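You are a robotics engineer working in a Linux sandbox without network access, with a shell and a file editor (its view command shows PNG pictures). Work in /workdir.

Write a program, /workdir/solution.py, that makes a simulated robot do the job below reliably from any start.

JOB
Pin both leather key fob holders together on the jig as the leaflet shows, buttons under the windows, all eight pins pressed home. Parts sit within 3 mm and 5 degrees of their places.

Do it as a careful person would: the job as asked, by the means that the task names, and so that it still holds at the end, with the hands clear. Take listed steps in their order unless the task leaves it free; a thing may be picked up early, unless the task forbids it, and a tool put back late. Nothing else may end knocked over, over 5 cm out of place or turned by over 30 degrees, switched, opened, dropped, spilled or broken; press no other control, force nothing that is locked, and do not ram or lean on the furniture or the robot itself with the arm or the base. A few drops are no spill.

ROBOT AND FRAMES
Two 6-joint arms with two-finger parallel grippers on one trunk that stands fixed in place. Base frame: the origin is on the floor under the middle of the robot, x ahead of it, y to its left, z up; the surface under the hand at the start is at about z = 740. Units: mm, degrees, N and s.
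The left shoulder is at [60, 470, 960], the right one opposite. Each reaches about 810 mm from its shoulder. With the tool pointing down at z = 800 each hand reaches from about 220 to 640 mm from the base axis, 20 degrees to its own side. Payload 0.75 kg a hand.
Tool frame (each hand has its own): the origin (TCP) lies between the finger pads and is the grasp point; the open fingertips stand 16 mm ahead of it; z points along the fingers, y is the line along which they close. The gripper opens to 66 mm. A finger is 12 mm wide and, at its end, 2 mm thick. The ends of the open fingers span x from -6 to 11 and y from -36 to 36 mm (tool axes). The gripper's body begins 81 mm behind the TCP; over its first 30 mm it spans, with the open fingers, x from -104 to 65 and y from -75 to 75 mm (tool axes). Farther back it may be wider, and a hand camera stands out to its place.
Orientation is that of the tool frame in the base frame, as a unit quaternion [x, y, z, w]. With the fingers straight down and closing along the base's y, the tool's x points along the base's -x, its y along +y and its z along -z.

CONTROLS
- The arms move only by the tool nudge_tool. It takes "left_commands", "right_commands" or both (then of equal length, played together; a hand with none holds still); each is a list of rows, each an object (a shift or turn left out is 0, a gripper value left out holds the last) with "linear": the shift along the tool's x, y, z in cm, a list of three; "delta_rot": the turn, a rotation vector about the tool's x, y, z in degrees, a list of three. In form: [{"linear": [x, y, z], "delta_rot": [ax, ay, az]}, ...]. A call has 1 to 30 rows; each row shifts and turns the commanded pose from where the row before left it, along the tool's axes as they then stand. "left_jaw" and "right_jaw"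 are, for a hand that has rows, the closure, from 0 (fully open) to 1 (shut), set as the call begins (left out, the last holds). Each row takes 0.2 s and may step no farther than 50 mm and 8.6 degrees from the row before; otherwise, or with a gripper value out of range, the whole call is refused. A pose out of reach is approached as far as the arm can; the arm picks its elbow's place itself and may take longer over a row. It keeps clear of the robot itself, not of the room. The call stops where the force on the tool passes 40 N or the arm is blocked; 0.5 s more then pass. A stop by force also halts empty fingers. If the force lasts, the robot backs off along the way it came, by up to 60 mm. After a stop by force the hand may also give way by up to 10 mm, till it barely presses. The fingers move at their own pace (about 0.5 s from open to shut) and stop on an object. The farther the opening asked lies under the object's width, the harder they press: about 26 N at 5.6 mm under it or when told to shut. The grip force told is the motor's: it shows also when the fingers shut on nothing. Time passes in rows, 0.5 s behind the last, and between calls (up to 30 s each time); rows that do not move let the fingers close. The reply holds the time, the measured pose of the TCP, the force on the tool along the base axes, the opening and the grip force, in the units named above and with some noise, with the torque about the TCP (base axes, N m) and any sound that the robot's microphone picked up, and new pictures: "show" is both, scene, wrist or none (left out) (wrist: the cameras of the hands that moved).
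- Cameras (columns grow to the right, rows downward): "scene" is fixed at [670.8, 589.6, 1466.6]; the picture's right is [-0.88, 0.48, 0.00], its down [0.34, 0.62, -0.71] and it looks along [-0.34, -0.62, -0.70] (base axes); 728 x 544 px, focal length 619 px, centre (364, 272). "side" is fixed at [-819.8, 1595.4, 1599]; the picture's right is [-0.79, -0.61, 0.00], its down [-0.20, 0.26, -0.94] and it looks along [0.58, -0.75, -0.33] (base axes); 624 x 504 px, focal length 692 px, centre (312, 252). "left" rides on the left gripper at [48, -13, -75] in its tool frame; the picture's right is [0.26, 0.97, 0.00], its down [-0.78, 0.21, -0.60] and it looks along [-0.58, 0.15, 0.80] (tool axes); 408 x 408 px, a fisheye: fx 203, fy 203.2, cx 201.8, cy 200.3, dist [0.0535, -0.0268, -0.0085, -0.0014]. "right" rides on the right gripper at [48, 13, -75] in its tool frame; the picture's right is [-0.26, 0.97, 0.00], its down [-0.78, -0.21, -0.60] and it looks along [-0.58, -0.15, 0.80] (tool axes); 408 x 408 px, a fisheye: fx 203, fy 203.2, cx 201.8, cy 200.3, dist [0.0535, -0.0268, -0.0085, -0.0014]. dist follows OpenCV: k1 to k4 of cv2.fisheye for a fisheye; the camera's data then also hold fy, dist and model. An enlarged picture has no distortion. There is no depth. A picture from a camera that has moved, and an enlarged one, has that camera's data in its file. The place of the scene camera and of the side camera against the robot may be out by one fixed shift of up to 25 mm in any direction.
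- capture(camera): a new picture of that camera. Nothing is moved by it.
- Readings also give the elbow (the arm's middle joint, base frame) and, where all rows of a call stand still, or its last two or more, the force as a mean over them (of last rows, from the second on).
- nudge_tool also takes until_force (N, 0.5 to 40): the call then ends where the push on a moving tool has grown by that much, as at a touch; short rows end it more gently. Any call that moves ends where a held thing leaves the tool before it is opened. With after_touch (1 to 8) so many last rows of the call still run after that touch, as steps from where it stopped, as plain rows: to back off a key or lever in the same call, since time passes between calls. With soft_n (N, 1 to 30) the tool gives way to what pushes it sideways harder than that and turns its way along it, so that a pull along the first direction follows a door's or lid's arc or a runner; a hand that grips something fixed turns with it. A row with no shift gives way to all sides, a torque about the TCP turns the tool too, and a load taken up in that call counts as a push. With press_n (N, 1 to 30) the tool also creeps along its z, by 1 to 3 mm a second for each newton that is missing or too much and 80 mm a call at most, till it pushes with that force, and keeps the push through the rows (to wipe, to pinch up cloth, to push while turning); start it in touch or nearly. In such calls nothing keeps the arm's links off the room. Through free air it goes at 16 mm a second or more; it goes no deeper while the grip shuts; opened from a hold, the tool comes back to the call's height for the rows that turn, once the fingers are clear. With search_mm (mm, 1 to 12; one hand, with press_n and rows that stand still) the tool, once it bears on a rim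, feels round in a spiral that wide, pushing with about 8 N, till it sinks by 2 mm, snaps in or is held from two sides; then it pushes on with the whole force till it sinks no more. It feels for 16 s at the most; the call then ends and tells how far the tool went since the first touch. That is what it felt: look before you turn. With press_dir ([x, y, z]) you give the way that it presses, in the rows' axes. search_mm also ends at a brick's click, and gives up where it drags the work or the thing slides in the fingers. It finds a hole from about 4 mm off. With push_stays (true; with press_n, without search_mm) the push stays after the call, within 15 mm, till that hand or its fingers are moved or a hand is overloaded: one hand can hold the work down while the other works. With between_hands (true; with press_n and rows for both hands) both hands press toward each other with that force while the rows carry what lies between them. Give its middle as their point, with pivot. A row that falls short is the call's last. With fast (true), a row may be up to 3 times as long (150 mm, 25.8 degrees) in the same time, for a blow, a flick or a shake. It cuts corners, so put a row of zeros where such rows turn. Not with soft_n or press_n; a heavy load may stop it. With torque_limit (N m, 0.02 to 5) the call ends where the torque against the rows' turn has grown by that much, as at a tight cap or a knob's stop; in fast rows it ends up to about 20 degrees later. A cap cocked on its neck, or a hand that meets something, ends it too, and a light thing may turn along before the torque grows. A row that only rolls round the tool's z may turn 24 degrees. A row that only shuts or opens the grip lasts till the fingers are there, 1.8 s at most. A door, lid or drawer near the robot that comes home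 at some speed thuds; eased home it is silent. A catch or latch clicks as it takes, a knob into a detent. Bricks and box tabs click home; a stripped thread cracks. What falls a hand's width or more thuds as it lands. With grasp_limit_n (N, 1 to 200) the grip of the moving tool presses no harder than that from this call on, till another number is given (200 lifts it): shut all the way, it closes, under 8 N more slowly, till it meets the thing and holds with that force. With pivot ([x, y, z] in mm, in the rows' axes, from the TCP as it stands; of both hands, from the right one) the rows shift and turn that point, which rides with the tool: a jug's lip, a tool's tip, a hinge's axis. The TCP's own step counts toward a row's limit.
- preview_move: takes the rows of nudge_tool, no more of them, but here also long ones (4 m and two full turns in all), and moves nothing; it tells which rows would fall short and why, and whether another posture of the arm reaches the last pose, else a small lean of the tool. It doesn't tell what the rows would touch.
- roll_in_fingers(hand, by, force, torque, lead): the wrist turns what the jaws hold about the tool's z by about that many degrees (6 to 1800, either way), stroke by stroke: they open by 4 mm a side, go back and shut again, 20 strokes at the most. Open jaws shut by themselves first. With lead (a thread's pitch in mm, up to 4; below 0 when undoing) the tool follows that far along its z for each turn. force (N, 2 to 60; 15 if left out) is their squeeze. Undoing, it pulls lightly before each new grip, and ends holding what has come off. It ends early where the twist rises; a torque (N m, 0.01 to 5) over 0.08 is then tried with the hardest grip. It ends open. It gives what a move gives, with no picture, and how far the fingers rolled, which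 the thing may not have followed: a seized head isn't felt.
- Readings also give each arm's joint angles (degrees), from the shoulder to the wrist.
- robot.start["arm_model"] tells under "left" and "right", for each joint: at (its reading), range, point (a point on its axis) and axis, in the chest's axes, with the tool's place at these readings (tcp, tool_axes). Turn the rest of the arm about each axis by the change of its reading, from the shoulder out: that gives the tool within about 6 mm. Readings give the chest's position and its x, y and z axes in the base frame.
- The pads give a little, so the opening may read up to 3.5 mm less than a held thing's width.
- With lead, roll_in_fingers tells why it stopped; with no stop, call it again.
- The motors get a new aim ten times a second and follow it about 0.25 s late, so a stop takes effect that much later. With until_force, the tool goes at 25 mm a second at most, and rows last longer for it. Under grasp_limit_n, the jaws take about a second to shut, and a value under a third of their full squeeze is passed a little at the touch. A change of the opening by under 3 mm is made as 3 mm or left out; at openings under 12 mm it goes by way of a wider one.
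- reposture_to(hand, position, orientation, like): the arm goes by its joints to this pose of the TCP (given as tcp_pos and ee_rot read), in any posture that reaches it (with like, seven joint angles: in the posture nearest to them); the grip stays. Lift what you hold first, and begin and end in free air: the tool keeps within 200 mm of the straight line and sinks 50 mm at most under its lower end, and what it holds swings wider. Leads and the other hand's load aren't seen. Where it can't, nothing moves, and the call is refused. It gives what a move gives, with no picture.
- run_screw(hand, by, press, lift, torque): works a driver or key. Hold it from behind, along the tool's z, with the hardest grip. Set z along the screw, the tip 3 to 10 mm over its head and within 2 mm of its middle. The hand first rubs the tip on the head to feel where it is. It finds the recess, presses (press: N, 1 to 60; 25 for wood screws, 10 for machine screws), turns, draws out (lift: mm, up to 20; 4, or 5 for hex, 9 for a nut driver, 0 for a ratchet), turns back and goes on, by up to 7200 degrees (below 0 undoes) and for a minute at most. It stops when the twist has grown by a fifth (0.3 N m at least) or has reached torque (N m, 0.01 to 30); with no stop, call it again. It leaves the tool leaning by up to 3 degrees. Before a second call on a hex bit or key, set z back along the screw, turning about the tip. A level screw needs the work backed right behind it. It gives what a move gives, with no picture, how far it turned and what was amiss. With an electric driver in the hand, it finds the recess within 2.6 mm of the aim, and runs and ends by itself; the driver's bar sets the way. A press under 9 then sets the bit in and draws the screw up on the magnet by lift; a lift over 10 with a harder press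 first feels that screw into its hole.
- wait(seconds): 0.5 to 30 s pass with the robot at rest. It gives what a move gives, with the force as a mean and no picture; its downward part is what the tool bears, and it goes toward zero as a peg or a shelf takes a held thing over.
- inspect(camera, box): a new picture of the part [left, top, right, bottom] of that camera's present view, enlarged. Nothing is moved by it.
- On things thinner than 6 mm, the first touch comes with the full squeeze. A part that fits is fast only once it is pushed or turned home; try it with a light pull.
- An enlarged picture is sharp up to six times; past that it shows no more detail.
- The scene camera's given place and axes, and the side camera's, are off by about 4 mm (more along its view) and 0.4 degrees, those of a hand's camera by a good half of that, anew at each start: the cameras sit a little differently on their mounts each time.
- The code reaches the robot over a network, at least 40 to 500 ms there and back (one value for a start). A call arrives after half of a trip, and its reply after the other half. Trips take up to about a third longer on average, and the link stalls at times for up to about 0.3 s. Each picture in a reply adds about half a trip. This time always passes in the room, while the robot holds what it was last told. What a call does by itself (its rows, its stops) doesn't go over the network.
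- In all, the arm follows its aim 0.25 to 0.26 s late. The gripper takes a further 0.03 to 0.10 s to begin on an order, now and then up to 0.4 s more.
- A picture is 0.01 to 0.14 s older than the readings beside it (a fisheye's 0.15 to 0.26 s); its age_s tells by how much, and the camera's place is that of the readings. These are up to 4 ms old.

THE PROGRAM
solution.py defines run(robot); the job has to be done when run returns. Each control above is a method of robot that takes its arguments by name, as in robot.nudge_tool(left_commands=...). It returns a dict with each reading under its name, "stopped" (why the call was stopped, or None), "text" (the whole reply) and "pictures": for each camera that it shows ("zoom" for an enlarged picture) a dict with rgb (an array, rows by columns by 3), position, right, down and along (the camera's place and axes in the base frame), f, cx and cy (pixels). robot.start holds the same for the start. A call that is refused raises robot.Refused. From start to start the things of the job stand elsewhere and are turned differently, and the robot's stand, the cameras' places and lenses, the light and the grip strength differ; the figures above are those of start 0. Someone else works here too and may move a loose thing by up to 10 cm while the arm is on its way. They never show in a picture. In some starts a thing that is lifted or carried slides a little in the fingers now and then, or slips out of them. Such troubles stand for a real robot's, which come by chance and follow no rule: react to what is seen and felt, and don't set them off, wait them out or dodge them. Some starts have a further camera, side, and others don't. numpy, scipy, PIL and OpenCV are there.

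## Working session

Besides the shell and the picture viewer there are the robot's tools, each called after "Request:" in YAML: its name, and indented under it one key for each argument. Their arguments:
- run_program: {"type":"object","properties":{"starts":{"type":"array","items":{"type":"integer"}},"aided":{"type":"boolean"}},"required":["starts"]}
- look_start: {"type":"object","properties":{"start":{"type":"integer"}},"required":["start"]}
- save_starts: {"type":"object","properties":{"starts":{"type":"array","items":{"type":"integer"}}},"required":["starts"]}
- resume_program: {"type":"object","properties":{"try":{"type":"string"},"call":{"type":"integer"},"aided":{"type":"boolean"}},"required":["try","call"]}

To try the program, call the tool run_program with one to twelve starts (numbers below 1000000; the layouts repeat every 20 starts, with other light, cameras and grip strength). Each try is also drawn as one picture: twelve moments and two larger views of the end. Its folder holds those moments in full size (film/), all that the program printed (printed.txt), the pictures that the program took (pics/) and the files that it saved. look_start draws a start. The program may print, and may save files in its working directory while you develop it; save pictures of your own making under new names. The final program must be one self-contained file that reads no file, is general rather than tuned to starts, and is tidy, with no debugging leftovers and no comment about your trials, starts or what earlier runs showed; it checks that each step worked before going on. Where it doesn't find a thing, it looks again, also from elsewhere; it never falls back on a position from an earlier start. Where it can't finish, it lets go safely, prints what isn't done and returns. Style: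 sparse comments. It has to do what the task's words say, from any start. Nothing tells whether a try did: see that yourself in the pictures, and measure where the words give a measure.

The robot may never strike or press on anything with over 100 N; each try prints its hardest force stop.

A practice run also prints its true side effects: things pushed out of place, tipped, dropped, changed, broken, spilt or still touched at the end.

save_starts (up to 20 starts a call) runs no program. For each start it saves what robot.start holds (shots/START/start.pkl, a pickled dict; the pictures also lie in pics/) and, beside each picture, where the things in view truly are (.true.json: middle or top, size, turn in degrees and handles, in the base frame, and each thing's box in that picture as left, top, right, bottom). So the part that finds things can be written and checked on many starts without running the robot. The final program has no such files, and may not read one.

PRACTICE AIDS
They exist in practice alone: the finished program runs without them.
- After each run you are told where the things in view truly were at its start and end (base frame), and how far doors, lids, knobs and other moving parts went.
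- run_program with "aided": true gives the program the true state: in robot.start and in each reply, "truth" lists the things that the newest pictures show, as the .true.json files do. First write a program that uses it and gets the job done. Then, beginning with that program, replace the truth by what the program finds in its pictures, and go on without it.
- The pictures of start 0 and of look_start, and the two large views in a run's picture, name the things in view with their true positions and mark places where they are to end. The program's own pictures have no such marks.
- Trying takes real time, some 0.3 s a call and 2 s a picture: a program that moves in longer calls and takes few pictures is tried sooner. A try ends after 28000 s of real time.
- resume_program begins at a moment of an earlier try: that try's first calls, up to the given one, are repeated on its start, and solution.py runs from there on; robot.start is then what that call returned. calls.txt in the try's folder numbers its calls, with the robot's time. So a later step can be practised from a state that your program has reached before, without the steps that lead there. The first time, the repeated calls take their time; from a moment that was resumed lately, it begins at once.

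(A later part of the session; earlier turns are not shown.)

```bash
cd /workdir; wc -l solution.py; diff -r src /tmp/src_049 && echo same; cat src/d_arm.py
```

```text
2135 solution.py
same


# ---------------------------------------------------------------- the arms

class Trouble(Exception):
    """A step did not work out; it may be tried again."""


def hinge(axis, angles):
    """Turns about the x (0), y (1) or z (2) axis, for any number of angles."""
    c, s = np.cos(np.radians(angles)), np.sin(np.radians(angles))
    i, j = (axis + 1) % 3, (axis + 2) % 3
    R = np.zeros(np.shape(angles) + (3, 3))
    R[..., axis, axis], R[..., i, i], R[..., j, j], R[..., i, j], R[..., j, i] = 1, c, c, -s, s
    return R


class Chain:
    """An arm's kinematics. Its angles are zero with the arm stretched straight up."""

    def __init__(self, start, side):
        model = start["arm_model"][side]
        P = np.array(model["point"]) + start["chest position"]
        upper = P[3] - P[1]
        self.shoulder = P[1]
        self.lengths = [np.linalg.norm(upper), np.linalg.norm(P[5] - P[3]), math.dist(model["tcp"], model["point"][5])]
        sign = math.copysign(1, model["axis"][0][2])
        crank = math.degrees(math.atan2(math.hypot(*upper[:2]), upper[2])) - model["at"][1]
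        self.signs, self.zeros = np.array([sign, 1, 1, sign, 1, sign]), np.array([0, crank, -crank, 0, 0, 0])
        self.low, self.high = (np.delete(model["range"], 2, 0) + self.zeros[:, None]).T
        self.low[2], self.low[4] = 14, 6
        self.high[1] += 3  # the shoulder works well right up to its limit

    def settle(self, angles, M):
        """The joint angles that agree best with the rounded readings of both the joints and the tool."""
        q = np.delete(angles, 2) * self.signs + self.zeros
        J = self.jacobian(q)
        return q + np.linalg.solve(J.T @ J + 1.2 * np.eye(6), J.T @ gap_between(self.forward(q), M))

    def links(self, q):
        """The tool's pose, and each joint's axis and a point on it."""
        R, p, axes, points = np.eye(3), self.shoulder, [], []
        for k, (axis, length) in enumerate(zip((2, 1, 1, 2, 1, 2), (0, *self.lengths[:2], 0, self.lengths[2], 0))):
            R = R @ hinge(axis, q[..., k])
            axes.append(R[..., axis])
            points.append(p + 0 * R[..., 2])
            p = p + R[..., 2] * length
        return pose(p, R), np.stack(axes, -2), np.stack(points, -2)

    def forward(self, q):
        return self.links(q)[0]

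    def jacobian(self, q):
        M, axes, points = self.links(q)
        return np.hstack([np.radians(np.cross(axes, M[:3, 3] - points)), axes]).T

    def levers(self, q):
        """How the hand's weight loads each joint."""
        M, axes, points = self.links(q)
        weight = M[..., :3, :] @ [-25, 0, -110, 1]
        return np.cross(weight[..., None, :] - points, axes)[..., 2] / [500, 500, 300, 100, 100, 100]

    def inverse(self, M):
        a, b, c = self.lengths
        w = M[..., :3, 3] - M[..., :3, 2] * c - self.shoulder
        d = np.minimum(np.linalg.norm(w, axis=-1), a + b - 1e-6)
        heading = np.degrees(np.arctan2(w[..., 1], w[..., 0]))
        slope = np.degrees(np.arctan2(np.hypot(w[..., 0], w[..., 1]), w[..., 2]))
        upper = slope - np.degrees(np.arccos((a * a + d * d - b * b) / (2 * a * d)))
        fore = slope + np.degrees(np.arccos((b * b + d * d - a * a) / (2 * b * d)))
        W = np.swapaxes(hinge(2, heading) @ hinge(1, fore), -1, -2) @ M[..., :3, :3]
        wrist = [np.arctan2(W[..., 1, 2], W[..., 0, 2]), np.arccos(np.clip(W[..., 2, 2], -1, 1)),
                 np.arctan2(W[..., 2, 1], -W[..., 2, 0])]
        return np.stack([heading, upper, fore - upper, *np.degrees(wrist)], -1)

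    def room(self, q):
        """Degrees to the nearest limit, a straight elbow or wrist included."""
        return np.minimum(q - self.low, self.high - q).min(-1)


class Calibration:
    """Where the tool truly is at given joint readings, learnt from the pictures by a Kalman filter.

    The state: a passing and a lasting offset of each joint, its sag, the shoulder's place, the tool's mount.
    """
    SPREAD = np.r_[0.1, 0.1, 0.1, 0.25, 0.2, 0.25, 1.5, 1.5, 1.5, 2, 2, 2, 0.01, 1.5, 1.5, 1.5, 1.5, 0.5,
                   20, 20, 5, 1.5, 1.5, 1.5, 0.4, 0.4, 0.4]

    def __init__(self, chain):
        self.chain, self.x, self.P = chain, np.zeros(len(self.SPREAD)), np.diag(self.SPREAD ** 2)
        self.posture = np.zeros(6)

    def offsets(self, q):
        return self.x[:6] + self.x[6:12] + self.x[12:18] * self.chain.levers(q)

    def true_pose(self, q):
        M = self.chain.forward(q + self.offsets(q))
        return pose(self.x[18:21]) @ M @ twist(self.x[21:], np.zeros(3))

    def joints_for(self, T):
        true = self.chain.inverse(pose(-self.x[18:21]) @ T @ inv(twist(self.x[21:], np.zeros(3))))
        q = true - self.offsets(true - self.offsets(true))
        q[..., 2] *= true[..., 2] > 8
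        return q

    def slopes(self, q):
        J, R = self.chain.jacobian(q + self.offsets(q)), self.true_pose(q)[:3, :3]
        return np.hstack([J, J, J * self.chain.levers(q), np.eye(6, 3), np.kron(np.eye(2), R)])

    def spread(self, q):
        H = self.slopes(q)
        return np.linalg.cholesky(H @ self.P @ H.T + 1e-6 * np.eye(6))

    def age(self, q):
        """The passing offsets fade with the distance from the posture in which they were learnt."""
        keep, self.posture = math.exp(-np.abs(q - self.posture) @ [8, 8, 6, 3, 3, 1.5] / 150), q
        self.x[:6] *= keep
        self.P[:6] *= keep
        self.P[:, :6] *= keep
        self.P[:6, :6] += np.diag(self.SPREAD[:6] ** 2) * (1 - keep ** 2)

    def doubt(self, factor):
        self.P[:6, :6] += np.diag((factor * self.SPREAD[:6]) ** 2)

    def learn(self, q, seen, information):
        floor = np.diag([0.1, 0.1, 0.1, 0.04, 0.04, 0.04]) ** 2
        H = self.slopes(q)
        S = H @ self.P @ H.T
        for _ in range(2):
            self.x += self.P @ H.T @ np.linalg.solve(S + 1e-5 * np.eye(6), gap_between(self.true_pose(q), seen))
        noise = np.linalg.inv(information + 1e-6 * np.eye(6)) + floor
        self.P -= self.P @ H.T @ np.linalg.solve(S + noise, H @ self.P)
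        self.P = (self.P + self.P.T) / 2


class Friction:
    """Each joint sags under its load, and follows its command only beyond a dead band (play).

    A Kalman filter learns two errors of the commanded pose: one that lasts, and one that wanders as the tool moves.
    """
    STIFFNESS = np.array([3000, 4700, 3900, 2700, 2700, 2700])  # N mm for each degree
    SAG = np.array([0, 1.22, 0.46, 0.52, 0.24, 0])
    PLAY, PLAY_BY_LOAD = np.array([0.15, 0.06, 0.42, 0.18, 0.21, 0.18]), np.array([0, 0.78, 0, 0, 0, 0])
    WANDER, FADING = np.repeat([0.75, 0.125], 3), np.repeat([0.05, 0.015], 3)

    def __init__(self, chain, q):
        self.chain, self.x, self.P = chain, np.zeros(12), np.diag(np.tile(self.WANDER, 2) ** 2)
        _, play, gearing = self.terms(q)
        unknown = np.linalg.inv(gearing[:, :6]) * 0.6 * play
        self.P[:6, :6] += unknown @ unknown.T

    def terms(self, q):
        """The sag and the play in a posture, and what the errors do to its joint angles."""
        load, G = self.chain.levers(q), np.linalg.inv(self.chain.jacobian(q))
        lever = self.chain.forward(q)[:3, 3] - self.chain.shoulder
        gearing = np.hstack([G[:, :3], G[:, 3:] + np.radians(np.cross(lever, G[:, :3])), G])
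        return self.SAG * load, self.PLAY + self.PLAY_BY_LOAD * np.abs(load), gearing

    def lag(self, q, way):
        sag, play, gearing = self.terms(q)
        return sag + gearing[:, :6] @ self.x[:6] - way * play

    def response(self, pull, play):
        return pull - np.clip(0.94 * pull, -play, play)

    def errors(self, distances):
        """For moves of these lengths, samples of the errors that they may end with."""
        z = np.random.default_rng(0).standard_normal((12, 18))
        z = np.vstack([z, -z]) / np.sqrt(np.mean(z ** 2, 0))
        now = self.x + z[:, :12] @ np.linalg.cholesky(self.P + 1e-9 * np.eye(12)).T
        keep = np.exp(-np.outer(distances, np.r_[np.zeros(6), self.FADING]))[:, None]
        return keep * now + np.sqrt(1 - keep ** 2) * np.tile(self.WANDER * z[:, 12:], 2)

    def age(self, distance, angle):
        keep = np.exp(-np.r_[np.full(6, 1e-5 * distance), self.FADING * distance + np.repeat([0.02, 0.7], 3) * angle])
        self.x[6:] *= keep[6:]
        self.P = self.P * np.outer(keep, keep) + np.diag((1 - keep ** 2) * np.tile(self.WANDER, 2) ** 2)

    def learn(self, q, command, way):
        """Learns from the joints that trail their command; way is 0 for the others."""
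        sag, play, H = self.terms(q)
        gain = self.P @ H.T @ np.linalg.inv(H @ self.P @ H.T + np.diag(np.where(way, 0.055, 100) ** 2))
        self.x += gain @ np.clip(q - command - sag + way * play - H @ self.x, -1.5, 1.5)
        self.P -= gain @ H @ self.P


class Arm:
    """Moves are planned in joint angles and sent as rows, with each joint's friction allowed for."""

    def __init__(self, robot, side):
        self.robot, self.side, self.sign = robot, side, 1 if side == "left" else -1
        self.chain = Chain(robot.start, side)
        self.calibration = Calibration(self.chain)
        self.sounds = set()
        self.note(robot.start)
        self.take_over()
        self.lens = View(robot.start["pictures"][side])
        self.camera = inv(self.read) @ self.lens.read
        self.fingers = [Body("finger", finger_shape(k), pose(), k) for k in (1, -1)]
        self.palm = Body("palm", palm_shape(self.sign), pose())
        self.held, self.hold = None, None
        self.aim, self.snags = None, []  # the pose being made for, and those at which something went wrong

    def note(self, reply):
        def get(name):
            return np.array(reply[f"{self.side}_{name}"], float)
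        self.reply, self.gap = reply, float(get("finger_gap"))
        self.sounds.update(re.findall(r"\w+", " ".join(re.findall(r"heard:.*", reply.get("text", "")))))
        self.read = pose(get("tcp_pos"), Rotation.from_quat(get("ee_rot")).as_matrix())
        self.q = self.chain.settle(get("joint angles"), self.read)

    def take_over(self):
        """Goes on from an arm at rest, whose command is known only to within the play of its joints."""
        self.friction = Friction(self.chain, self.q)
        self.command = self.q - 0.75 * self.friction.lag(self.q, 0)

    @property
    def pose(self):
        return self.calibration.true_pose(self.q)

    def waiting_posture(self, height):
        """Joint angles that keep the arm at its own side, out of the way."""
        return self.chain.inverse(pose([340, self.sign * 470, height], tool_axes(0, 10, -90 * self.sign)))

    def riders(self):
        """The hand's own parts and what it holds, each put where it now is."""
        T = self.palm.pose = self.pose
        for finger in self.fingers:
            finger.pose = T @ pose([0, finger.side * self.gap / 2, 0])
        if self.held:
            self.held.pose = T @ self.hold
        return self.fingers + [self.palm] + [self.held] * bool(self.held)

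    def send(self, waypoints, still=0, opening=None, **options):
        """Commands these joint angles, a row each. Returns why the arm stopped early, or None."""
        rows, M = [], self.chain.forward(self.command)
        for q in waypoints:
            step = inv(M) @ self.chain.forward(q)
            shift, turned = step[:3, 3].round(1), turn_of(step[:3, :3]).round(2)
            rows.append({"linear": (shift / 10).tolist(), "delta_rot": turned.tolist()})
            M = M @ pose(shift, turn(turned))
            self.friction.age(np.linalg.norm(shift), np.linalg.norm(turned))
        rows += [{"linear": [0, 0, 0]}] * still
        if opening is not None:
            options[f"{self.side}_jaw"] = float(np.clip(1 - opening / 66, 0, 1))
        for k in range(0, len(rows), 30):
            self.note(self.robot.nudge_tool(**{f"{self.side}_commands": rows[k:k + 30]}, **options))
            if self.reply["stopped"]:
                self.take_over()
                return self.reply["stopped"]
        self.command = self.chain.inverse(M)
        return None

    def line(self, a, b, step):
        """Joint angles from a to b, close enough for one row each."""
        for n in range(1 + int(np.abs(b - a).max() / 9), 200):
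            points = np.linspace(a, b, n + 1)
            M = self.chain.forward(points)
            turned = Rotation.from_matrix(M[1:, :3, :3] @ np.swapaxes(M[:-1, :3, :3], 1, 2)).magnitude()
            if np.linalg.norm(np.diff(M[:, :3, 3], axis=0), axis=1).max() < step and np.degrees(turned.max()) < 8:
                break
        return list(points[1:])

    def follow(self, path, step=40, **options):
        """Goes through these joint angles, which end in free air."""
        waypoints, q, command = [], self.q, self.command
        for goal in path:
            change = goal - q
            lag, take_up = (np.where(np.abs(change) > 0.05, self.friction.lag(at, np.sign(change)), q - command)
                            for at in (goal, q))
            if np.abs(change).max() > 0.5 and np.abs(q - take_up - command).max() > 0.5:
                waypoints += 2 * waypoints[-1:] + self.line(command, q - take_up, 45)  # dwell, then take up the play
                command = q - take_up
            waypoints += self.line(command, goal - lag, step)
            q, command = goal, goal - lag
        stopped = self.send(waypoints, **options)
        if not stopped:
            self.friction.learn(self.q, self.command, np.sign(change) * (np.abs(change) > 0.3))
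        return stopped

    def slide(self, shift, step=5, **options):
        """Shifts the command without turning it, which the arm follows more exactly than any turn."""
        M, n = self.chain.forward(self.command), int(np.linalg.norm(shift) / step) + 1
        waypoints = [self.chain.inverse(shifted(M, np.multiply(shift, k / n))) for k in range(1, n + 1)]
        return self.send(waypoints, **options)

    def trim(self, point, goal, weight, onward=0.0, push=None):
        """Brings a point given in tool axes to goal by the slide that is expected to miss least.

        A miss in height counts by weight, and the swerve that a further descent would begin with by
        onward. Where there may be a touch, push is its force, and the slide is kept short.
        """
        T, q, friction = self.pose, self.q, self.friction
        J = self.chain.jacobian(q + self.calibration.offsets(q))
        at_point = J[:3] + np.radians(np.cross(J[3:].T, T[:3, :3] @ point)).T
        sag, play, gearing = friction.terms(q)
        per_shift = np.linalg.inv(self.chain.jacobian(self.command))[:, :3]
        pull = self.command + sag - q + np.degrees(at_point[2]) * (push or 0) / friction.STIFFNESS
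        shift = wanted = goal - apply(T, point)
        rng, thrift = np.random.default_rng(0), 0.001 if push is None else 0.03 / (1 + push) ** 2
        for width in (8, 4, 2, 1, 0.4, 0.15):
            tries = shift + np.vstack([np.zeros(3), width * rng.standard_normal((150, 3))])
            pulls = pull + (tries @ per_shift.T)[:, None] + friction.errors(np.linalg.norm(tries, axis=1)) @ gearing.T
            moved = friction.response(pulls, play)
            swerve = friction.response(pulls - moved - 3 * per_shift[:, 2], play) @ at_point.T + 3 * UP
            misses = (moved @ at_point.T - wanted) * [1, 1, weight], onward * swerve * [1, 1, 0.3]
            cost = sum(np.sum(miss ** 2, 2).mean(1) for miss in misses) + thrift * np.sum((tries - wanted) ** 2, 1)
            best = np.argmin(cost)
            shift, expected = tries[best], moved[best].mean(0)
        if self.slide(shift, 5, still=1 if push is None else 3):
            raise Trouble(f"the {self.side} hand met something")
        if push is None:
            way = np.sign(expected + self.q - q)
            trailing = np.maximum(way * (self.q - q), way * expected) > 0.07 * play + 0.05
            friction.learn(self.q, self.command, way * trailing)

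    def sink(self, point, goal, push=None):
        """Lowers the point to goal without turning back, steering as it goes."""
        above, owed = (apply(self.pose, point) - goal)[2], 0
        for _ in range(8 if push is None else 5):
            if above < 0.8:
                break
            if not owed:
                known = copy.deepcopy(self.friction)
            before, aim = above, max(0.6 * above - 1.2, 0)
            self.trim(point, goal + aim * UP, 0.5 if above > 3 else 0.8, 0.7, push)
            above = (apply(self.pose, point) - goal)[2]
            owed = 0 if before - above > 0.4 else owed + max(before - aim, 3)
            if owed > 11:
                self.friction = known
                if push is None and above > 3:
                    raise Trouble(f"the {self.side} hand was held up")
                break

    def home_in(self, point, goal, tolerance, slack, push=None):
        """Trims till the point is at goal, within slack mm in height, or nearly so."""
        for n in range(10):
            miss = apply(self.pose, point) - goal
            level = abs(miss[2]) < slack + 0.1 * n
            if level and np.abs(miss[:2]).max() < tolerance + 0.04 * n:
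                break
            self.trim(point, goal, 0.35 if level else 1.2, 0, push)

    def miss(self, T, points):
        """How far some points of the tool are off their places at pose T: aside at worst, and above."""
        off = apply(self.pose, points) - apply(T, points)
        return np.hypot(off[:, 0], off[:, 1]).max(), off[:, 2].mean()

    def set_jaws(self, opening, **options):
        return self.send([], 4, opening, **options)


def tool_axes(heading, tilt, roll=0.0):
    """Fingers down, leaning toward heading by tilt; with no roll the camera trails on the low side."""
    return hinge(2, heading) @ hinge(1, 180 - np.asarray(tilt, float)) @ hinge(2, roll)
```

```bash
cd /workdir; cat src/f_plan.py
```

```text
# ---------------------------------------------------------------- choosing grasps and ways

# A pinch: its middle (x, y), the fingers' turn, how far they may go along, the width, the opening, their lowest
# corner's height and a cost. The spare ones only serve to get a part out of a tight place.
PINCHES = {"plain shell": [(0, 0, 0, 24, 58, 66, -0.7, 0)], "welt": [(-4, 0, 0, 24, 58, 66, 0.6, 0)],
           "window shell": [(0, 0, 0, 12, 41.5, 50, 3.9, 0)],
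           "remote": [(0, 0, 0, 14, 35, 49, -1.5, 0), (0, 0, 90, 6, 58, 66, -1.5, 3)]}
WALLS = [(0, 23.6, 0, 16, 10.8, 22), (0, -23.6, 0, 16, 10.8, 22), (36.85, 0, 90, 6, 14.3, 25)]
SPARE_PINCHES = {"plain shell": [(*wall, -0.7, 6) for wall in WALLS + [(-36.85, *WALLS[2][1:])]],
                 "welt": [(*wall, 0.8, 6) for wall in WALLS], "window shell": [(0, 0, 0, 24, 58, 66, 0.3, 4)],
                 "remote": [(*pinch[:6], 1, pinch[7] + 8) for pinch in PINCHES["remote"]]}
STOP_COST, DEAD_END_COST = 12, 40


def grid(*ranges):
    return [a.ravel().astype(float) for a in np.meshgrid(*ranges, indexing="ij")]


class Grasps:
    """Poses of the tool in a thing's own axes, each with the width pinched, the opening and a cost."""

    def __init__(self, tools, width, opening, cost):
        self.tools = tools
        self.width, self.opening, self.cost = (a + np.zeros(tools.shape[:-2]) for a in (width, opening, cost))

    def __getitem__(self, i):
        return Grasps(self.tools[i], self.width[i], self.opening[i], self.cost[i])


def part_grasps(pinches, sways):
    way, tilt, roll, along, sway, wide = grid(range(len(pinches)), range(-65, 66, 5), (0, 180), np.linspace(-1, 1, 5),
                                              sways, (1, 0))
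    x, y, yaw, reach, width, opening, low, cost = np.array(pinches)[way.astype(int)].T
    across = hinge(2, yaw) @ hinge(0, sway)
    R = across @ hinge(1, 180 - tilt) @ hinge(2, roll)
    a = np.radians(tilt)
    tip = np.column_stack([along * reach + 2 * np.sin(a), 0 * a, low + 5 * np.abs(np.sin(a))])
    tip = np.einsum("nij,nj->ni", across, tip) + np.column_stack([x, y, 0 * x])
    view = np.abs(tilt + np.where(roll > 0, -25, 25))
    cost = cost + view / 25 + np.abs(along) * (2.5 if len(sways) > 1 else 1.5) + 2 * (1 - wide)
    return Grasps(pose(tip - R @ PAD, R), width, np.where(wide, opening, width + 5), cost)


def pin_grasps(bends, rolls, level=0.0, width=2 * PIN_RADIUS, depths=(3.2, 2), cost=0, skews=(0,)):
    """The fingers take the pin at a level along it, point off the needle by bend, and close across it or askew."""
    bend, roll, depth, wide, skew = grid(bends, rolls, depths, (1, 0), skews)
    R = hinge(0, skew) @ hinge(1, 180 - bend) @ hinge(2, roll)
    cost = cost + np.abs(bend - 58) / 15 + 2 * (depths[0] - depth) + 2 * (1 - wide) + np.abs(skew) / 4
    tip = level * UP - np.einsum("nij,nj->ni", R, PAD - np.outer(depth, UP))
    return Grasps(pose(tip, R), width, width + np.abs(skew) / 12 + np.where(wide, 10.8, 4.8), cost)


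@functools.lru_cache(None)
def grasps_for(kind, last_leg):
    if kind != "pin":
        return part_grasps(PINCHES[kind] + SPARE_PINCHES[kind] * (not last_leg),
                           (-30, -15, 0, 15, 30) if kind == "remote" else [0])
    if last_leg:
        return pin_grasps((35, 45, 52, 60), [180])
    sets = [pin_grasps((35, 45, 52, 60, 68, 76, 90, 105, 120, 135, 150, 165), (0, 180)),
            pin_grasps((45, 60, 75, 90, 105), (0, 180), PIN_COLLAR + 0.5, 7.7, (2.5, 1.5), 4),
            pin_grasps((35, 45, 54, 63, 117, 126, 135), (0, 180), depths=[0.3], cost=7, skews=(-36, -20, 0, 20, 36))]
    return Grasps(*(np.concatenate([vars(s)[name] for s in sets]) for name in ("tools", "width", "opening", "cost")))


def touches(rolls):
    """The shut fingertips from all sides, with their lowest point on the origin."""
    heading, tilt, roll = grid(range(0, 360, 15), range(0, 61, 10), rolls)
    R = tool_axes(heading, tilt, roll)
    lowest = PAD - np.sign(R[:, 2].round(3)) * [5, 1.5, 0]
    return Grasps(pose(-np.einsum("nij,nj->ni", R, lowest), R), 0, 0, np.abs(tilt - 12) / 15 + np.abs(roll - 180) / 90)


def variants(body, place):
    """All the poses that come to the same for this thing."""
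    if body.kind != "pin":
        return place[None]
    return alike(body, place, pose(R=LYING)) @ pose(R=hinge(2, np.arange(0.0, 360, 10)))


def strain(arm, T):
    """A cost for tool poses that rises near the arm's limits, and near poses at which something went wrong."""
    cost, down = np.full(T.shape[:-2], np.inf), T[..., 2, 2] < -0.15
    room = np.minimum(*(arm.chain.room(arm.calibration.joints_for(shifted(T[down], h * UP))) for h in (0, 40)))
    cost[down] = np.where(room > 5, (np.maximum(24 - room, 0) / 8) ** 2, np.inf)
    for snag in arm.snags:
        near = np.linalg.norm(T[..., :3, 3] - snag[:3, 3], axis=-1) < 30
        cost += 2.5 * near * (np.sum(T[..., :3, :3] * snag[:3, :3], axis=(-1, -2)) > 2.7)
    return cost + 12 * np.abs(T[..., 2, 1])


def cheapest(arm, terrain, T, opening, cost=0.0, slack=0.2):
    """For each row of tool poses, the cost and the number of the best that is in reach and clear."""
    cost, opening, rows = cost + strain(arm, T), np.broadcast_to(opening, T.shape[:2]), np.arange(len(T))
    checked = np.isinf(cost)
    while True:
        best = cost.argmin(1)
        i = np.flatnonzero(~checked[rows, best])
        if not len(i):
            return cost[rows, best], best
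        j = best[i]
        clear, wider = (terrain.clearance(arm, T[i, j], opening[i, j], k) for k in (0, 2))
        cost[i, j] += np.where(clear > -slack, (wider < clear - 2) + 3 * np.maximum(-clear, 0), np.inf)
        checked[i, j] = True


def free_places(bench, terrain, body):
    """Poses in which the thing can lie on the board or on its rest, each with a cost for what is near."""
    x, y, yaw = grid((-135, -105, -75, -45, 0, 45, 80), range(-320, 321, 40), range(0, 360, 30))
    R = LYING if body.kind == "pin" else np.eye(3)
    rind = rind_of(body.shape)
    places = pose(np.column_stack([x, y, 0 * x + BOARD_Z - (rind @ R[2]).min()]), hinge(2, yaw) @ R)
    places = bench.board.pose @ np.concatenate([places, np.reshape(bench.rests.get(body, []), (-1, 4, 4))])
    points = rind[::1 + len(rind) // 250] @ np.swapaxes(places[:, :3, :3], 1, 2) + places[:, None, :3, 3]
    floor = places[:, 2, 3] + (rind @ R[2]).min()
    touching, close, near = (terrain.under(points, level).max(1) > floor + 1 for level in (2, 4, 6))
    free = ~touching & (terrain.under(points).min(1) > BOARD_Z - 1)
    return places[free], (10 * close + 6 * near)[free]


def askew(body):
    """How a leaning part can be put down on one edge, against how it will then lie."""
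    R = turn(min(lean_of(body.pose), 25) * unit(np.cross(body.pose[2, :3], UP)))
    rind = rind_of(body.shape)
    return pose((rind[:, 2].min() - (rind @ R[2]).min()) * UP, R)


class Leg:
    """One carry of a thing: from source to place, which is its goal or else a stop on the way."""

    def __init__(self, cost, arm, body, grasp, source, place, last):
        self.cost, self.arm, self.body, self.grasp = cost, arm, body, grasp
        self.source, self.place, self.last = source, place, last


class Planner:
    """Finds the next leg that brings one of some like things to a goal."""

    def __init__(self, bench, bodies, goal):
        self.bench, self.bodies, like = bench, bodies, bodies[0]
        self.goals, self.last_grasps = variants(like, goal), grasps_for(like.kind, True)
        self.here = bench.terrain()
        self.there = bench.terrain(like if len(bodies) == 1 else None, [Body(like.kind, like.shape, goal)])
        self.around = {body: bench.terrain(body) if body.kind == "pin" else self.here for body in bodies}

    def reach(self, arm, terrain, places, grasps, extra=0.0, slack=0.2):
        return cheapest(arm, terrain, places @ grasps.tools[:, None], grasps.opening[:, None], extra, slack)

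    def finishes(self):
        return {arm: self.reach(arm, self.there, self.goals, self.last_grasps) for arm in self.bench.arms}

    def stops(self):
        """Free places on the board, each with the cost of going on from there."""
        later, body = self.bench.terrain(None, self.bench.stacks()), self.bodies[0]
        places, crowding = free_places(self.bench, later, body)
        onward = np.full(len(places), DEAD_END_COST, float)
        for arm, (finish, _) in self.finishes.items():
            cost = finish + self.last_grasps.cost
            good = np.argsort(cost)[:8]
            grasps = self.last_grasps[good]
            fetching, _ = cheapest(arm, later, places[:, None] @ grasps.tools, grasps.opening, cost[good])
            onward = np.minimum(onward, fetching)
        cost = STOP_COST + onward + crowding + np.linalg.norm(places[:, :2, 3] - self.bench.jig.at[:2], axis=1) / 200
        if body.kind == "pin" or lean_of(body.pose) < 10:
            return places, cost
        return np.concatenate([places, places @ askew(body)]), np.r_[cost, cost + 6]

    def leg(self, arm, body, grasps, last, slack):
        sources, start = variants(body, body.pose), 0.0
        if arm.held is not body:
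            start, source = self.reach(arm, self.around[body], sources, grasps, 0.0, slack)
        cost = grasps.cost + start
        good = np.argsort(cost)[:min(np.isfinite(cost).sum(), 10000 if last else 60)]
        places, extra = (self.goals, 0.0) if last or not len(good) else self.stops
        if not len(good) or not len(places):
            return None
        end, place = self.reach(arm, self.there if last else self.here, places, grasps[good], extra, slack)
        k = np.argmin(cost[good] + end)
        source = None if arm.held is body else sources[source[good[k]]]
        return Leg(cost[good[k]] + end[k], arm, body, grasps[good[k]], source, places[place[k]], last)

    def best(self, choices, slacks, may_finish):
        for slack in slacks:
            legs = []
            for last in (True, False)[not may_finish:]:
                if last or not any(leg.cost < STOP_COST + 3 for leg in legs):
                    legs += filter(None, (self.leg(*choice, last, slack) for choice in choices(last)))
            if any(np.isfinite(leg.cost) for leg in legs):
                return min(legs, key=lambda leg: leg.cost)
        return None

    def fetch(self, may_finish):
        return self.best(lambda last: [(arm, body, grasps_for(body.kind, last))
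                                       for arm in self.bench.arms for body in self.bodies], (0.2, 0.8), may_finish)

    def go_on(self, arm, opening, may_finish):
        """The leg for what the hand holds, as it holds it."""
        grasps = Grasps(inv(arm.hold)[None], arm.gap, opening, 0)
        return self.best(lambda last: [(arm, arm.held, grasps)], (1.5, 4, 10), may_finish)


def fetching_cost(bench, terrain, pin, place, last):
    """What the best grasp would cost on a pin in this place."""
    grasps = grasps_for("pin", last)
    tools = variants(pin, place) @ grasps.tools[:, None]
    return min(cheapest(arm, terrain, tools, grasps.opening[:, None])[0].min() for arm in bench.arms)


def boxed_in(bench, pin):
    """Whether a pin lies so near the jig that the stacks would be in the way of picking it up."""
    x, y, _ = apply(inv(bench.jig.pose), pin.at)
    if abs(x + 10) > 125 or abs(y) > 160:
        return False
    later = bench.terrain(pin, bench.stacks())
    covered = later.under(apply(pin.pose, rind_of(pin.shape)), 3).max() > NEST_Z - 1
    return covered or fetching_cost(bench, later, pin, pin.pose, True) > 10


def way_out(bench, arm):
    """The shortest level shift that brings the held thing out from under the welts and their rings."""
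    body, T = arm.held, arm.pose
    roofs = [b for b in bench.loose if b.kind == "welt" and b is not body]
    roof, floor = Terrain(roofs), Terrain([b for b in bench.bodies() if b not in roofs])
    rind = apply(T @ arm.hold, rind_of(body.shape))
    ways, load = hinge(2, np.arange(0.0, 360, 30))[:, :, 0], apply(inv(T), rind)
    for shift in [np.zeros(3)] + [length * way for length in (8, 16, 24, 32, 44) for way in ways]:
        if (roof.under(rind + shift, 3) < rind[:, 2] + 4).all():
            if not shift.any() or floor.clearance(arm, shifted(T, shift + 4 * UP)[None], arm.gap, 0, load)[0] > 0:
                return shift
    return np.zeros(3)


def best_touch(bench, terrain, points, rolls):
    """The cost, the arm and the pose about the origin for shut fingertips that can touch all these points."""
    tips, found = touches(rolls), []
    for arm in bench.arms:
        cost = tips.cost + sum(cheapest(arm, terrain, shifted(tips.tools, p)[:, None], 0)[0] for p in points)
        found.append((cost.min(), arm, tips.tools[cost.argmin()]))
    return min(found, key=lambda f: f[0])


def prospect(bench, terrain, body, way, earlier):
    """A cost for moving a hemmed-in thing this way: low where that frees it, high where it was tried or came from."""
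    rind = apply(body.pose, rind_of(body.shape))

    def blocked(distance):
        return max((terrain.under(rind + k * distance * way) - rind[:, 2]).max() for k in (0.3, 0.6, 1))

    near = [terrain.under(body.at + k * way, level) - rind[:, 2].min() for k in (14, 25) for level in (4, 5, 6, 7)]
    far = min(math.dist((body.at + 25 * way)[:2], arm.chain.shoulder[:2]) for arm in bench.arms) - 600
    cost = np.minimum(np.abs(near), 25).mean() + (max(far, 0) / 20) ** 2 + way[0] / 2
    for at, went in earlier:
        distance = math.dist(at, body.at)
        cost += 8 * (distance < 40 and way @ unit(went if distance < 2 else at - body.at) > 0.8)
    if body.kind != "pin":
        return cost + 4 * np.clip(blocked(22) - 1, 0, 8)
    for distance in (6, 12, 24):
        if blocked(distance) > 2:
            return cost + 30 + 120 / distance
        if np.isfinite(fetching_cost(bench, terrain, body, shifted(body.pose, distance * way), False)):
            return cost + distance / 2
    return cost + 30


def plan_drag(bench, body, earlier):
    """How a fingertip on a hemmed-in thing can roll or draw it into the open: cost, arm, tool, start and shift."""
    terrain, rind = bench.terrain(body), apply(body.pose, rind_of(body.shape))
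    if body.kind == "pin" and abs(body.pose[2, 2]) < 0.7:
        top, across = body.at + PIN_RADIUS * UP, unit(np.cross(body.pose[:3, 2], UP))
        strokes = [(top - 2 * k * across, 11 * k * across) for k in (1, -1)]
    else:
        knob = apply(body.pose, [-10 * (body.kind == "remote"), 0, 0])
        top = rind[np.argmax(rind[:, 2] - 0.15 * np.linalg.norm(rind[:, :2] - knob[:2], axis=1))]
        strokes = [(top, 28 * way) for way in hinge(2, np.arange(0.0, 360, 30))[:, :, 0]]
    strokes = [(prospect(bench, terrain, body, unit(shift), earlier), at, shift) for at, shift in strokes]
    found = []
    for worth, at, shift in sorted(strokes, key=lambda s: s[0])[:4]:
        cost, arm, tool = best_touch(bench, terrain, [at, at + shift], (0, 90, 180, 270))
        found.append((cost + worth, arm, tool, at, shift))
    return min(found, key=lambda f: f[0])


def travel(bench, arm, q, **options):
    """Goes to these joint angles, lifting the arm at its shoulder wherever the way is not clear."""
    load = apply(arm.hold, rind_of(arm.held.shape)) if arm.held else ()
    steps = np.array([arm.q] + arm.line(arm.q, q, 20))
    ends = arm.calibration.true_pose(steps)
    reach = np.linalg.norm(ends[:, :2, 3] - arm.chain.shoulder[:2], axis=1)
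    clear = bench.terrain().clearance(arm, ends, 66 if not arm.held else arm.gap, 3, load)
    lift = np.degrees(np.maximum((20 if arm.held else 30) - clear, 0) / reach)
    lift = np.maximum.reduce([lift, np.r_[lift[1:], 0], np.r_[0, lift[:-1]]])
    steps[:, 1] -= lift
    path = list(steps[int(lift[0] == 0):]) + [q] * bool(lift[-1])
    if arm.follow(path, **options):
        raise Trouble(f"the {arm.side} arm was stopped on its way")
```

```bash
cd /workdir; cat src/g_job.py | head -420
```

```text
# ---------------------------------------------------------------- the job

# For each part: how high over its place it is lined up, and how far aside it may be let go and may lie.
FITS = {"plain shell": (7, 1.4, 1.6), "remote": (8, 1.1, 3.5), "welt": (11, 0.8, 1.3), "window shell": (9, 1.1, 2.0)}
HOVER = 14
TIP = np.array([0, 0, PIN_TIP])
CORNERS = [(x, y, 0) for x, y in HOLES]
SNAP = 4.5  # the last of a pin's way, which takes a firm push
FEED = PIN_COLLAR - PIN_TIP - SNAP
LOOKOUTS = [(-100, 190), (-100, 0), (110, 0), (110, 190), (110, 360), (-100, 380), (0, 100), (-190, 300), (0, 480)]


def feeding_force(left):
    """How hard a pin may be pushed with so many mm of its way through the leather left."""
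    return 5.5 if left > 10.5 else 10.5 if left > 4.5 else 7.5


class Job:
    def __init__(self, robot):
        self.robot, self.bench = robot, Bench(robot)
        self.active, self.leg, self.setbacks = None, None, 0
        self.laid, self.pinned, self.pressed = set(), {}, set()
        self.tries = {(side, x, y): 0 for x, y in HOLES for side in (1, -1)}
        self.lost_at, self.doubted, self.drags = None, None, []

    # ---- looking about

    def park(self, arm):
        travel(self.bench, arm, arm.waiting_posture(1010))

    def use(self, arm):
        """One arm works at a time; the other waits at its side."""
        if self.active not in (None, arm):
            self.park(self.active)
        self.active = arm

    def hover(self, arm, x, y, height=1000):
        """Puts the camera over a place on the board, looking down, as nearly as the arm reaches."""
        self.use(arm)
        eye = apply(self.bench.board.pose, [x, y, height])
        out = eye[:2] - arm.chain.shoulder[:2]
        for short in range(0, 400, 20):
            R = tool_axes(math.degrees(math.atan2(out[1], out[0])) + 35 * arm.sign, 35, 180)
            q = arm.calibration.joints_for(pose(eye - np.r_[short * unit(out), 0] - R @ arm.camera[:3, 3], R))
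            if arm.chain.room(q) > 8:
                break
        travel(self.bench, arm, q, opening=66)

    def survey(self):
        bench = self.bench
        for arm in bench.arms:
            arm.follow([arm.waiting_posture(1040)], opening=66)
        pictures = [self.robot.start["pictures"][camera] for camera in ("scene", "left", "right")]
        bench.find_kit([View(p) for p in pictures + [self.robot.capture(camera="scene")["pictures"]["scene"]]])
        for arm in bench.arms:
            self.get_bearings(arm)
            for x, y in ((0, 290), (0, 80), (-170, 80), (-170, 290)):
                self.hover(arm, x, arm.sign * y)
                bench.seek_missing(arm, bench.look(arm, insist=False)[0])
        bench.platform.pose = pose(np.mean([arm.calibration.x[18:21] for arm in bench.arms], axis=0))
        self.search()

    def get_bearings(self, arm):
        """Learns where the hand truly is, and how its camera sits."""
        for x, y in ((0, 290), (-40, 200), (20, 120)):
            try:
                self.hover(arm, x, arm.sign * y)
                self.bench.look(arm)
                return self.bench.measure_fingers(arm)
            except Trouble as trouble:
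                print(f"Trying again: {trouble}.")
        raise Trouble(f"the {arm.side} hand can't get its bearings")

    def search(self):
        """Looks for what is missing, round where it was last seen and then all over the bench."""
        bench = self.bench
        places = [(x, k * y, k) for k in (self.active.sign, -self.active.sign) for x, y in LOOKOUTS]
        if self.lost_at is not None:
            x, y, _ = apply(inv(bench.board.pose), self.lost_at)
            around = ((-20, 0), (-70, -70), (-70, 70), (60, 0))
            places = [(x + dx, y + dy, self.active.sign) for dx, dy in around] + places
        for x, y, sign in places:
            if not bench.missing and len(bench.pins) == 8:
                break
            arm = bench.arms[sign < 0]
            self.hover(arm, x, y, 960)
            bench.seek_missing(arm, bench.look(arm, insist=False)[0])
        self.lost_at = None

    def forget(self, body):
        self.bench.loose.remove(body)
        self.laid.discard(body)
        self.lost_at = body.at

    def note_slip(self, arm):
        """What has slipped out of the hand is looked for, and a stack that it may have hit is checked."""
        self.forget(arm.riders()[-1])
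        arm.held = None
        for part in self.laid:
            if math.dist(part.at[:2], self.lost_at[:2]) < 70 and not self.is_pinned(part.side):
                self.doubted = part.side

    def lose(self, body, why):
        self.forget(body)
        raise Trouble(f"the {body} {why}")

    # ---- steering

    def approach(self, arm, T, height, **options):
        arm.aim = T
        travel(self.bench, arm, arm.calibration.joints_for(shifted(T, height * UP)), **options)

    def line_up(self, arm, T, points, gate, tolerance):
        """Brings points of the tool to gate mm over their places at T, always coming from above."""
        centre = np.mean(points, axis=0)
        for n in range(4):
            aside, above = arm.miss(T, points)
            if aside < tolerance + 0.12 * n and abs(above - gate) < 1.6:
                return
            turned = np.linalg.norm(gap_between(arm.pose, T)[3:] * [0.4, 0.4, 1])
            if above < gate + 1 + aside or turned > tolerance + 0.4:
                way = [shifted(arm.pose, 6 * UP)] if above < gate + 2 else []
                way += [shifted(T, (gate + height) * UP) for height in (21, 12)]
                if arm.follow([arm.calibration.joints_for(M) for M in way]):
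                    raise Trouble(f"the {arm.side} hand met something")
            arm.sink(centre, apply(T, centre) + gate * UP)

    def steer(self, arm, see, gate, tolerance):
        """Lines the hand up till new pictures agree. see() gives its goal, and the points of it that matter."""
        for n in range(5):
            T, points = see()
            aside, above = arm.miss(T, points)
            if aside < tolerance + 0.3 + 0.15 * n and abs(above - gate) < 2.5:
                return T, points
            self.line_up(arm, T, points, gate, tolerance)
        raise Trouble(f"the {arm.side} hand could not be lined up")

    def rise(self, arm, height=25, aside=np.zeros(3)):
        start = arm.pose
        way = [4 * UP, 4 * UP + aside] if aside.any() else []
        way += [aside + h * UP for h in np.linspace(0, height, 4)[1:]]
        arm.follow([arm.calibration.joints_for(shifted(start, shift)) for shift in way])

    def push(self, arm, point, goal, limit):
        """Pushes the point down to goal. Returns how high over it the point got.

        While it is held up, it leans toward the goal and pushes harder, to the force that limit(height) allows.
        """
        force, lean, above = 0.0, np.zeros(3), (apply(arm.pose, point) - goal)[2]
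        for _ in range(30):
            if above < 0.6 or force > limit(above):
                break
            arm.trim(point, goal + lean + max(above - 2.5, -0.8) * UP, 0.9, 0.7, force)
            miss = apply(arm.pose, point) - goal
            before, above = above, miss[2]
            if before - above < 0.9 and above >= 0.6:
                force += max(limit(above) / 6.5, 0.9)
                lean = np.clip(lean - miss * [0.7, 0.7, 0], -3, 3)
            else:
                lean *= 0.3
        for force in np.arange(force - 14, 2, -14).tolist() + [0] * (force > 2):
            arm.trim(point, goal + above * UP, 0.9, 0, force)
        return above

    # ---- picking up and putting down

    def pick(self, leg):
        bench, arm, body, tool, opening = self.bench, leg.arm, leg.body, leg.grasp.tools, leg.grasp.opening
        self.use(arm)
        if body.kind in ("plain shell", "welt") and body.at[2] > NEST_Z:
            tool = shifted(tool, 1.1 * UP)  # what it lies on is as wide
        body.pose, terrain = leg.source, bench.terrain(body)
        gate = np.clip(1 - bench.terrain().clearance(arm, (body.pose @ tool)[None], opening, 4)[0], 5, 22)
        self.approach(arm, body.pose @ tool, gate + HOVER, opening=opening)

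        def see():
            if not bench.spy(arm, body):
                self.lose(body, "is no longer where it was")
            if np.isinf(cheapest(arm, terrain, (body.pose @ tool)[None, None], opening, slack=3)[0][0]):
                arm.aim = None
                raise Trouble(f"the {body} needs another grasp")
            return body.pose @ tool, [PAD + [0, k * opening / 3, 0] for k in (1, -1)]

        tolerance = min(0.25 * (opening - leg.grasp.width), 1.5)
        T, _ = self.steer(arm, see, gate, tolerance)
        arm.sink(PAD, apply(T, PAD) + 0.3 * UP, 0)
        arm.home_in(PAD, apply(T, PAD), min(tolerance, 1.2), 0.7, 0)
        arm.set_jaws(0)
        if not leg.grasp.width - 4.5 < arm.gap < max(leg.grasp.width + 1.5, opening - 9):
            arm.set_jaws(opening)
            raise Trouble(f"the fingers missed the {body}")
        arm.held, arm.hold, self.leg, self.setbacks = body, inv(arm.pose) @ body.pose, leg, 0
        arm.hold[1, 3] = inv(tool)[1, 3]
        if body.kind == "pin" and arm.gap < leg.grasp.width:  # it has turned square to the jaws
            axis = arm.hold[:3, 2]
            arm.hold[:3, :3] = turn(np.degrees(np.cross(axis, unit(axis * [1, 0, 1])))) @ arm.hold[:3, :3]
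        self.rise(arm, aside=way_out(bench, arm))

    def watch(self, leg, height, points, marks, aim=None):
        """Carries the held thing to a height over its place; returns a function that sees where the hand must go."""
        bench, arm, body = self.bench, leg.arm, leg.body
        self.approach(arm, leg.place @ inv(arm.hold), height + HOVER)
        terrain, sightings = bench.terrain(), []

        def see():
            views = bench.look(arm, lambda: np.vstack([corners_of(arm.riders()[-1], 4), marks]), insist=leg.last)
            sightings.append(bench.measure_hold(arm, views))
            if arm.gap < 3:
                raise Trouble(f"the {body} has slipped out of the fingers")
            if leg.last and not any(sightings[-2:]):
                raise Trouble(f"the {body} can't be made out in the fingers")
            if aim:
                aim(views)
            elif leg.last:
                bench.sharpen(arm, views, [b for b in bench.bodies() if b.kind != "pin"])
            T = leg.place @ inv(arm.hold)
            if np.isinf(cheapest(arm, terrain, T[None, None], self.leg.grasp.opening, slack=12 - 9 * leg.last)[0][0]):
                raise Trouble(f"the {body} has slid in the fingers")
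            return T, apply(arm.hold, points)
        return see

    def release(self, arm):
        arm.riders()
        arm.set_jaws(self.leg.grasp.opening)
        arm.held = None
        self.rise(arm)

    def set_down(self, leg):
        """Puts the held thing on a free place."""
        arm, body = leg.arm, leg.body
        T, (centre,) = self.watch(leg, 0, [(0, 0, 0)], corners_of(Body(body.kind, body.shape, leg.place), 4))()
        self.line_up(arm, T, [centre], 5, 3)
        arm.sink(centre, apply(T, centre) + 0.6 * UP, 0)
        self.release(arm)
        self.bench.settle(body)

    def drag(self, bodies):
        """Rolls or draws one of these things into the open with the shut fingertips on its top."""
        bench = self.bench
        plans = [(plan_drag(bench, body, self.drags), body) for body in bodies]
        (cost, arm, tool, top, shift), body = min(plans, key=lambda p: p[0][0])
        if np.isinf(cost):
            self.lose(body, "is out of reach")
        self.use(arm)
        self.approach(arm, shifted(tool, top), 20, opening=40)
        start = body.at
        if not bench.spy(arm, body):
            self.lose(body, "is no longer where it was")
        top, start, point = top + body.at - start, body.at, inv(tool)[:3, 3]
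        outward = unit((top - arm.chain.shoulder) * [1, 1, 0])
        self.drags.append((start, shift))
        arm.set_jaws(0)
        self.line_up(arm, shifted(tool, top), [point], 3, 1.2)
        for goal in [top, *np.linspace(top, top + shift, 2 + int(np.linalg.norm(shift) / 4))]:
            arm.trim(point, goal, 1, 0, 2.5)
            if abs((goal - apply(arm.pose, point)) @ outward) > 4.5:
                break  # the arm is stiff this way, and would press hard
        self.rise(arm)
        arm.set_jaws(40)
        if not bench.spy(arm, body, shift):
            self.lose(body, "has got away")
        if math.dist(body.at, start) < 2:
            raise Trouble(f"the {body} did not budge")
        if body.kind == "pin" and abs(body.pose[2, 2]) < 0.04:
            bench.settle(body)

    def bring(self, bodies, may_finish=True):
        """Takes one of these like things a step toward its goal; what is already in hand comes first."""
        bench, arm = self.bench, self.active
        if arm.held:
            may_finish = may_finish and arm.held in bodies and self.leg.last and self.setbacks < 5
            leg = Planner(bench, [arm.held], self.goal_of(arm.held)).go_on(arm, self.leg.grasp.opening, may_finish)
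            if leg is None:
                raise Trouble(f"there is no place for the {arm.held}")
        else:
            leg = Planner(bench, bodies, self.goal_of(bodies[0])).fetch(may_finish)
            if leg is None:
                return self.drag(bodies)
            self.pick(leg)
            if np.linalg.norm(turn_of((leg.arm.hold @ leg.grasp.tools)[:3, :3])) > 15:
                return self.bring(bodies, may_finish)
        if not leg.last:
            self.set_down(leg)
        elif leg.body.kind == "pin":
            self.insert(leg, self.next_hole())
        else:
            self.lay(leg)

    # ---- stacking the parts

    def goal_of(self, body):
        if body.kind == "pin":
            return shifted(self.home_of(self.next_hole()), SNAP * UP)
        return self.bench.place_of(body.kind, body.side)

    def lay(self, leg):
        arm, body = leg.arm, leg.body
        gate, tolerance, _ = FITS[body.kind]
        see = self.watch(leg, gate, CORNERS, corners_of(Body(body.kind, body.shape, leg.place), 4))
        T, points = self.steer(arm, see, gate, 1.0)
        centre = np.mean(points, axis=0)
        for n in range(4):
            self.push(arm, centre, apply(T, centre) + 0.7 * UP, lambda left: 2)
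            aside, above = arm.miss(T, points)
            if n == 3 or (aside < tolerance + 0.15 * n and above < 2.2):
                break
            self.line_up(arm, T, points, gate, 1.0)
            if above >= 2.2:
                T, points = self.steer(arm, see, gate, 0.8)
                centre = np.mean(points, axis=0)
        self.release(arm)
        body.pose = shifted(body.pose, (leg.place[2, 3] - body.at[2]) * UP)
        if not self.seated(arm, body):
            raise Trouble(f"the {body} does not sit right")
        self.laid.add(body)

    def seated(self, arm, body):
        """Measures whether a part sits on the jig as it should."""
        bench, before = self.bench, body.pose
        views = bench.look(arm, corners_of(body, 6), body)
        bench.sharpen(arm, views, bench.fixed)
        for shift, angle in ((1.5, 2), (5, 8)):
            if sure(fit_body(views, body, bench.bodies(arm), spread_of(shift, angle), 4), 0.6, 100):
                break
            body.pose = before
        else:
            self.lose(body, "is not where it was put")
        off = apply(body.pose, CORNERS) - apply(self.goal_of(body), CORNERS)
        level = off[:, 2].mean() < 1.2 and lean_of(body.pose) < 3.5 if body.kind == "remote" else off[:, 2].max() < 2
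        return level and np.hypot(off[:, 0], off[:, 1]).max() < FITS[body.kind][2]

    def check_stack(self, side):
        """Clears a nest of stray parts, and takes parts off its stack till the top one sits right."""
        bench, arm = self.bench, self.bench.arms[side < 0]
        if bench.missing and not self.active.held:
            return self.search()
        nest = bench.place_of("plain shell", side)[:3, 3]
        stack = [body for body in bench.parts.values() if math.dist(body.at, nest) < 55]
        for body in sorted(stack, key=lambda b: (b in self.laid, -LAYERS[b.kind]))[:1]:
            if body not in self.laid or self.active.held:
                return self.bring([body], False)
            self.hover(arm, -40, side * NEST_Y, 930)
            if not self.seated(arm, body):
                return self.laid.remove(body)
        self.doubted = None

    # ---- pinning

    def is_pinned(self, side):
        return any(hole[0] == side for hole in self.pinned)

    def next_hole(self):
        return min(self.tries, key=lambda hole: (hole in self.pinned, self.tries[hole] // 6))

    def home_of(self, hole):
        side, x, y = hole
        return self.bench.place_of("window shell", side) @ pose([x, y, FLANGE - PIN_COLLAR])

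    def insert(self, leg, hole):
        """Feeds the held pin into its hole with a light push, and lets go once it is through the leather."""
        bench, arm, pin, home, side = self.bench, leg.arm, leg.body, self.home_of(hole), hole[0]
        shell, n = bench.parts["window shell", side], self.tries[hole]
        unpinned = not self.is_pinned(side)
        self.tries[hole] += 1

        def mouth_of(kind):
            return np.r_[apply(bench.parts[kind, side].pose, [*hole[1:], 0])[:2], home[2, 3] + PIN_COLLAR]

        def aim(views):
            bench.sharpen(arm, views, bench.fixed)
            seen = bench.track(arm, views, shell)
            if unpinned and (not seen or math.dist(mouth_of("window shell")[:2], home[:2, 3]) > 5):
                self.doubted = side if self.setbacks else None
                raise Trouble(f"the {shell} is not where it was laid")
            leg.place = pose([*mouth_of("window shell")[:2], leg.place[2, 3]], leg.place[:3, :3])

        see = self.watch(leg, FEED + 3.5, [TIP], mouth_of("window shell") + box((-16, 16), (-16, 16), [0]), aim)
        _, (tip,) = self.steer(arm, see, FEED + 3.5, 0.7)
        plain, welt, window = map(mouth_of, ("plain shell", "welt", "window shell"))
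        if self.push(arm, tip, window - 1.6 * UP, lambda left: 2) > 1.2:
            raise Trouble("the pin missed its hole")
        middle = 0.3 * plain + 0.7 * welt + np.clip(0.4 * (window - welt), -0.4, 0.4)
        middle += 0.7 * (n > 1) * rot_z(137 * n)[:, 0]
        if math.dist(middle, window) > 1:
            arm.trim(tip, middle - 1.8 * UP, 0.9, 0.7, 0)
        above = self.push(arm, tip, middle - FEED * UP, feeding_force)
        if above > 4.5:
            self.doubted = side if unpinned and n % 4 == 3 else None
            raise Trouble(f"the pin was held up {FEED - above:.0f} mm into its hole")
        self.release(arm)
        pin.pose = alike(pin, shifted(home, (SNAP + max(above, 0)) * UP), pin.pose)
        views = bench.look(arm, corners_of(pin, 10), pin)
        result = fit_body(views, pin, bench.bodies(arm), spread_of([0.5, 0.5, 3], [2, 2, 0.01]), 4, middle)
        if not sure(result, 0.42, 25) or math.dist(apply(pin.pose, TIP)[:2], home[:2, 3]) > 2.8:
            self.lose(pin, "does not stand in its hole")
        self.pinned[hole] = pin

    def press(self, hole):
        """Presses a pin home with the shut fingertips."""
        bench, pin, home = self.bench, self.pinned[hole], self.home_of(hole)
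        end = apply(home, PIN_TOP * UP)
        top = end + (pin.at - home[:3, 3])[2] * UP
        _, arm, tool = best_touch(bench, bench.terrain(pin), [end], [180])
        self.use(arm)
        point = inv(tool)[:3, 3]
        self.approach(arm, shifted(tool, top), HOVER, opening=0)
        bench.look(arm)
        self.line_up(arm, shifted(tool, top), [point], 2, 1.1)
        arm.sounds.clear()
        above = self.push(arm, point, end - 3 * UP, lambda left: 17 if "snap" in arm.sounds and left < 5 else 36) - 3
        self.rise(arm)
        if above > 1.8:
            pin.pose = shifted(home, above * UP)
            raise Trouble(f"a pin stands {above:.0f} mm proud")
        pin.pose = home
        if above < -2.2 and "snap" not in arm.sounds:
            self.lose(self.pinned.pop(hole), "is not in its hole")
        self.pressed.add(hole)
```

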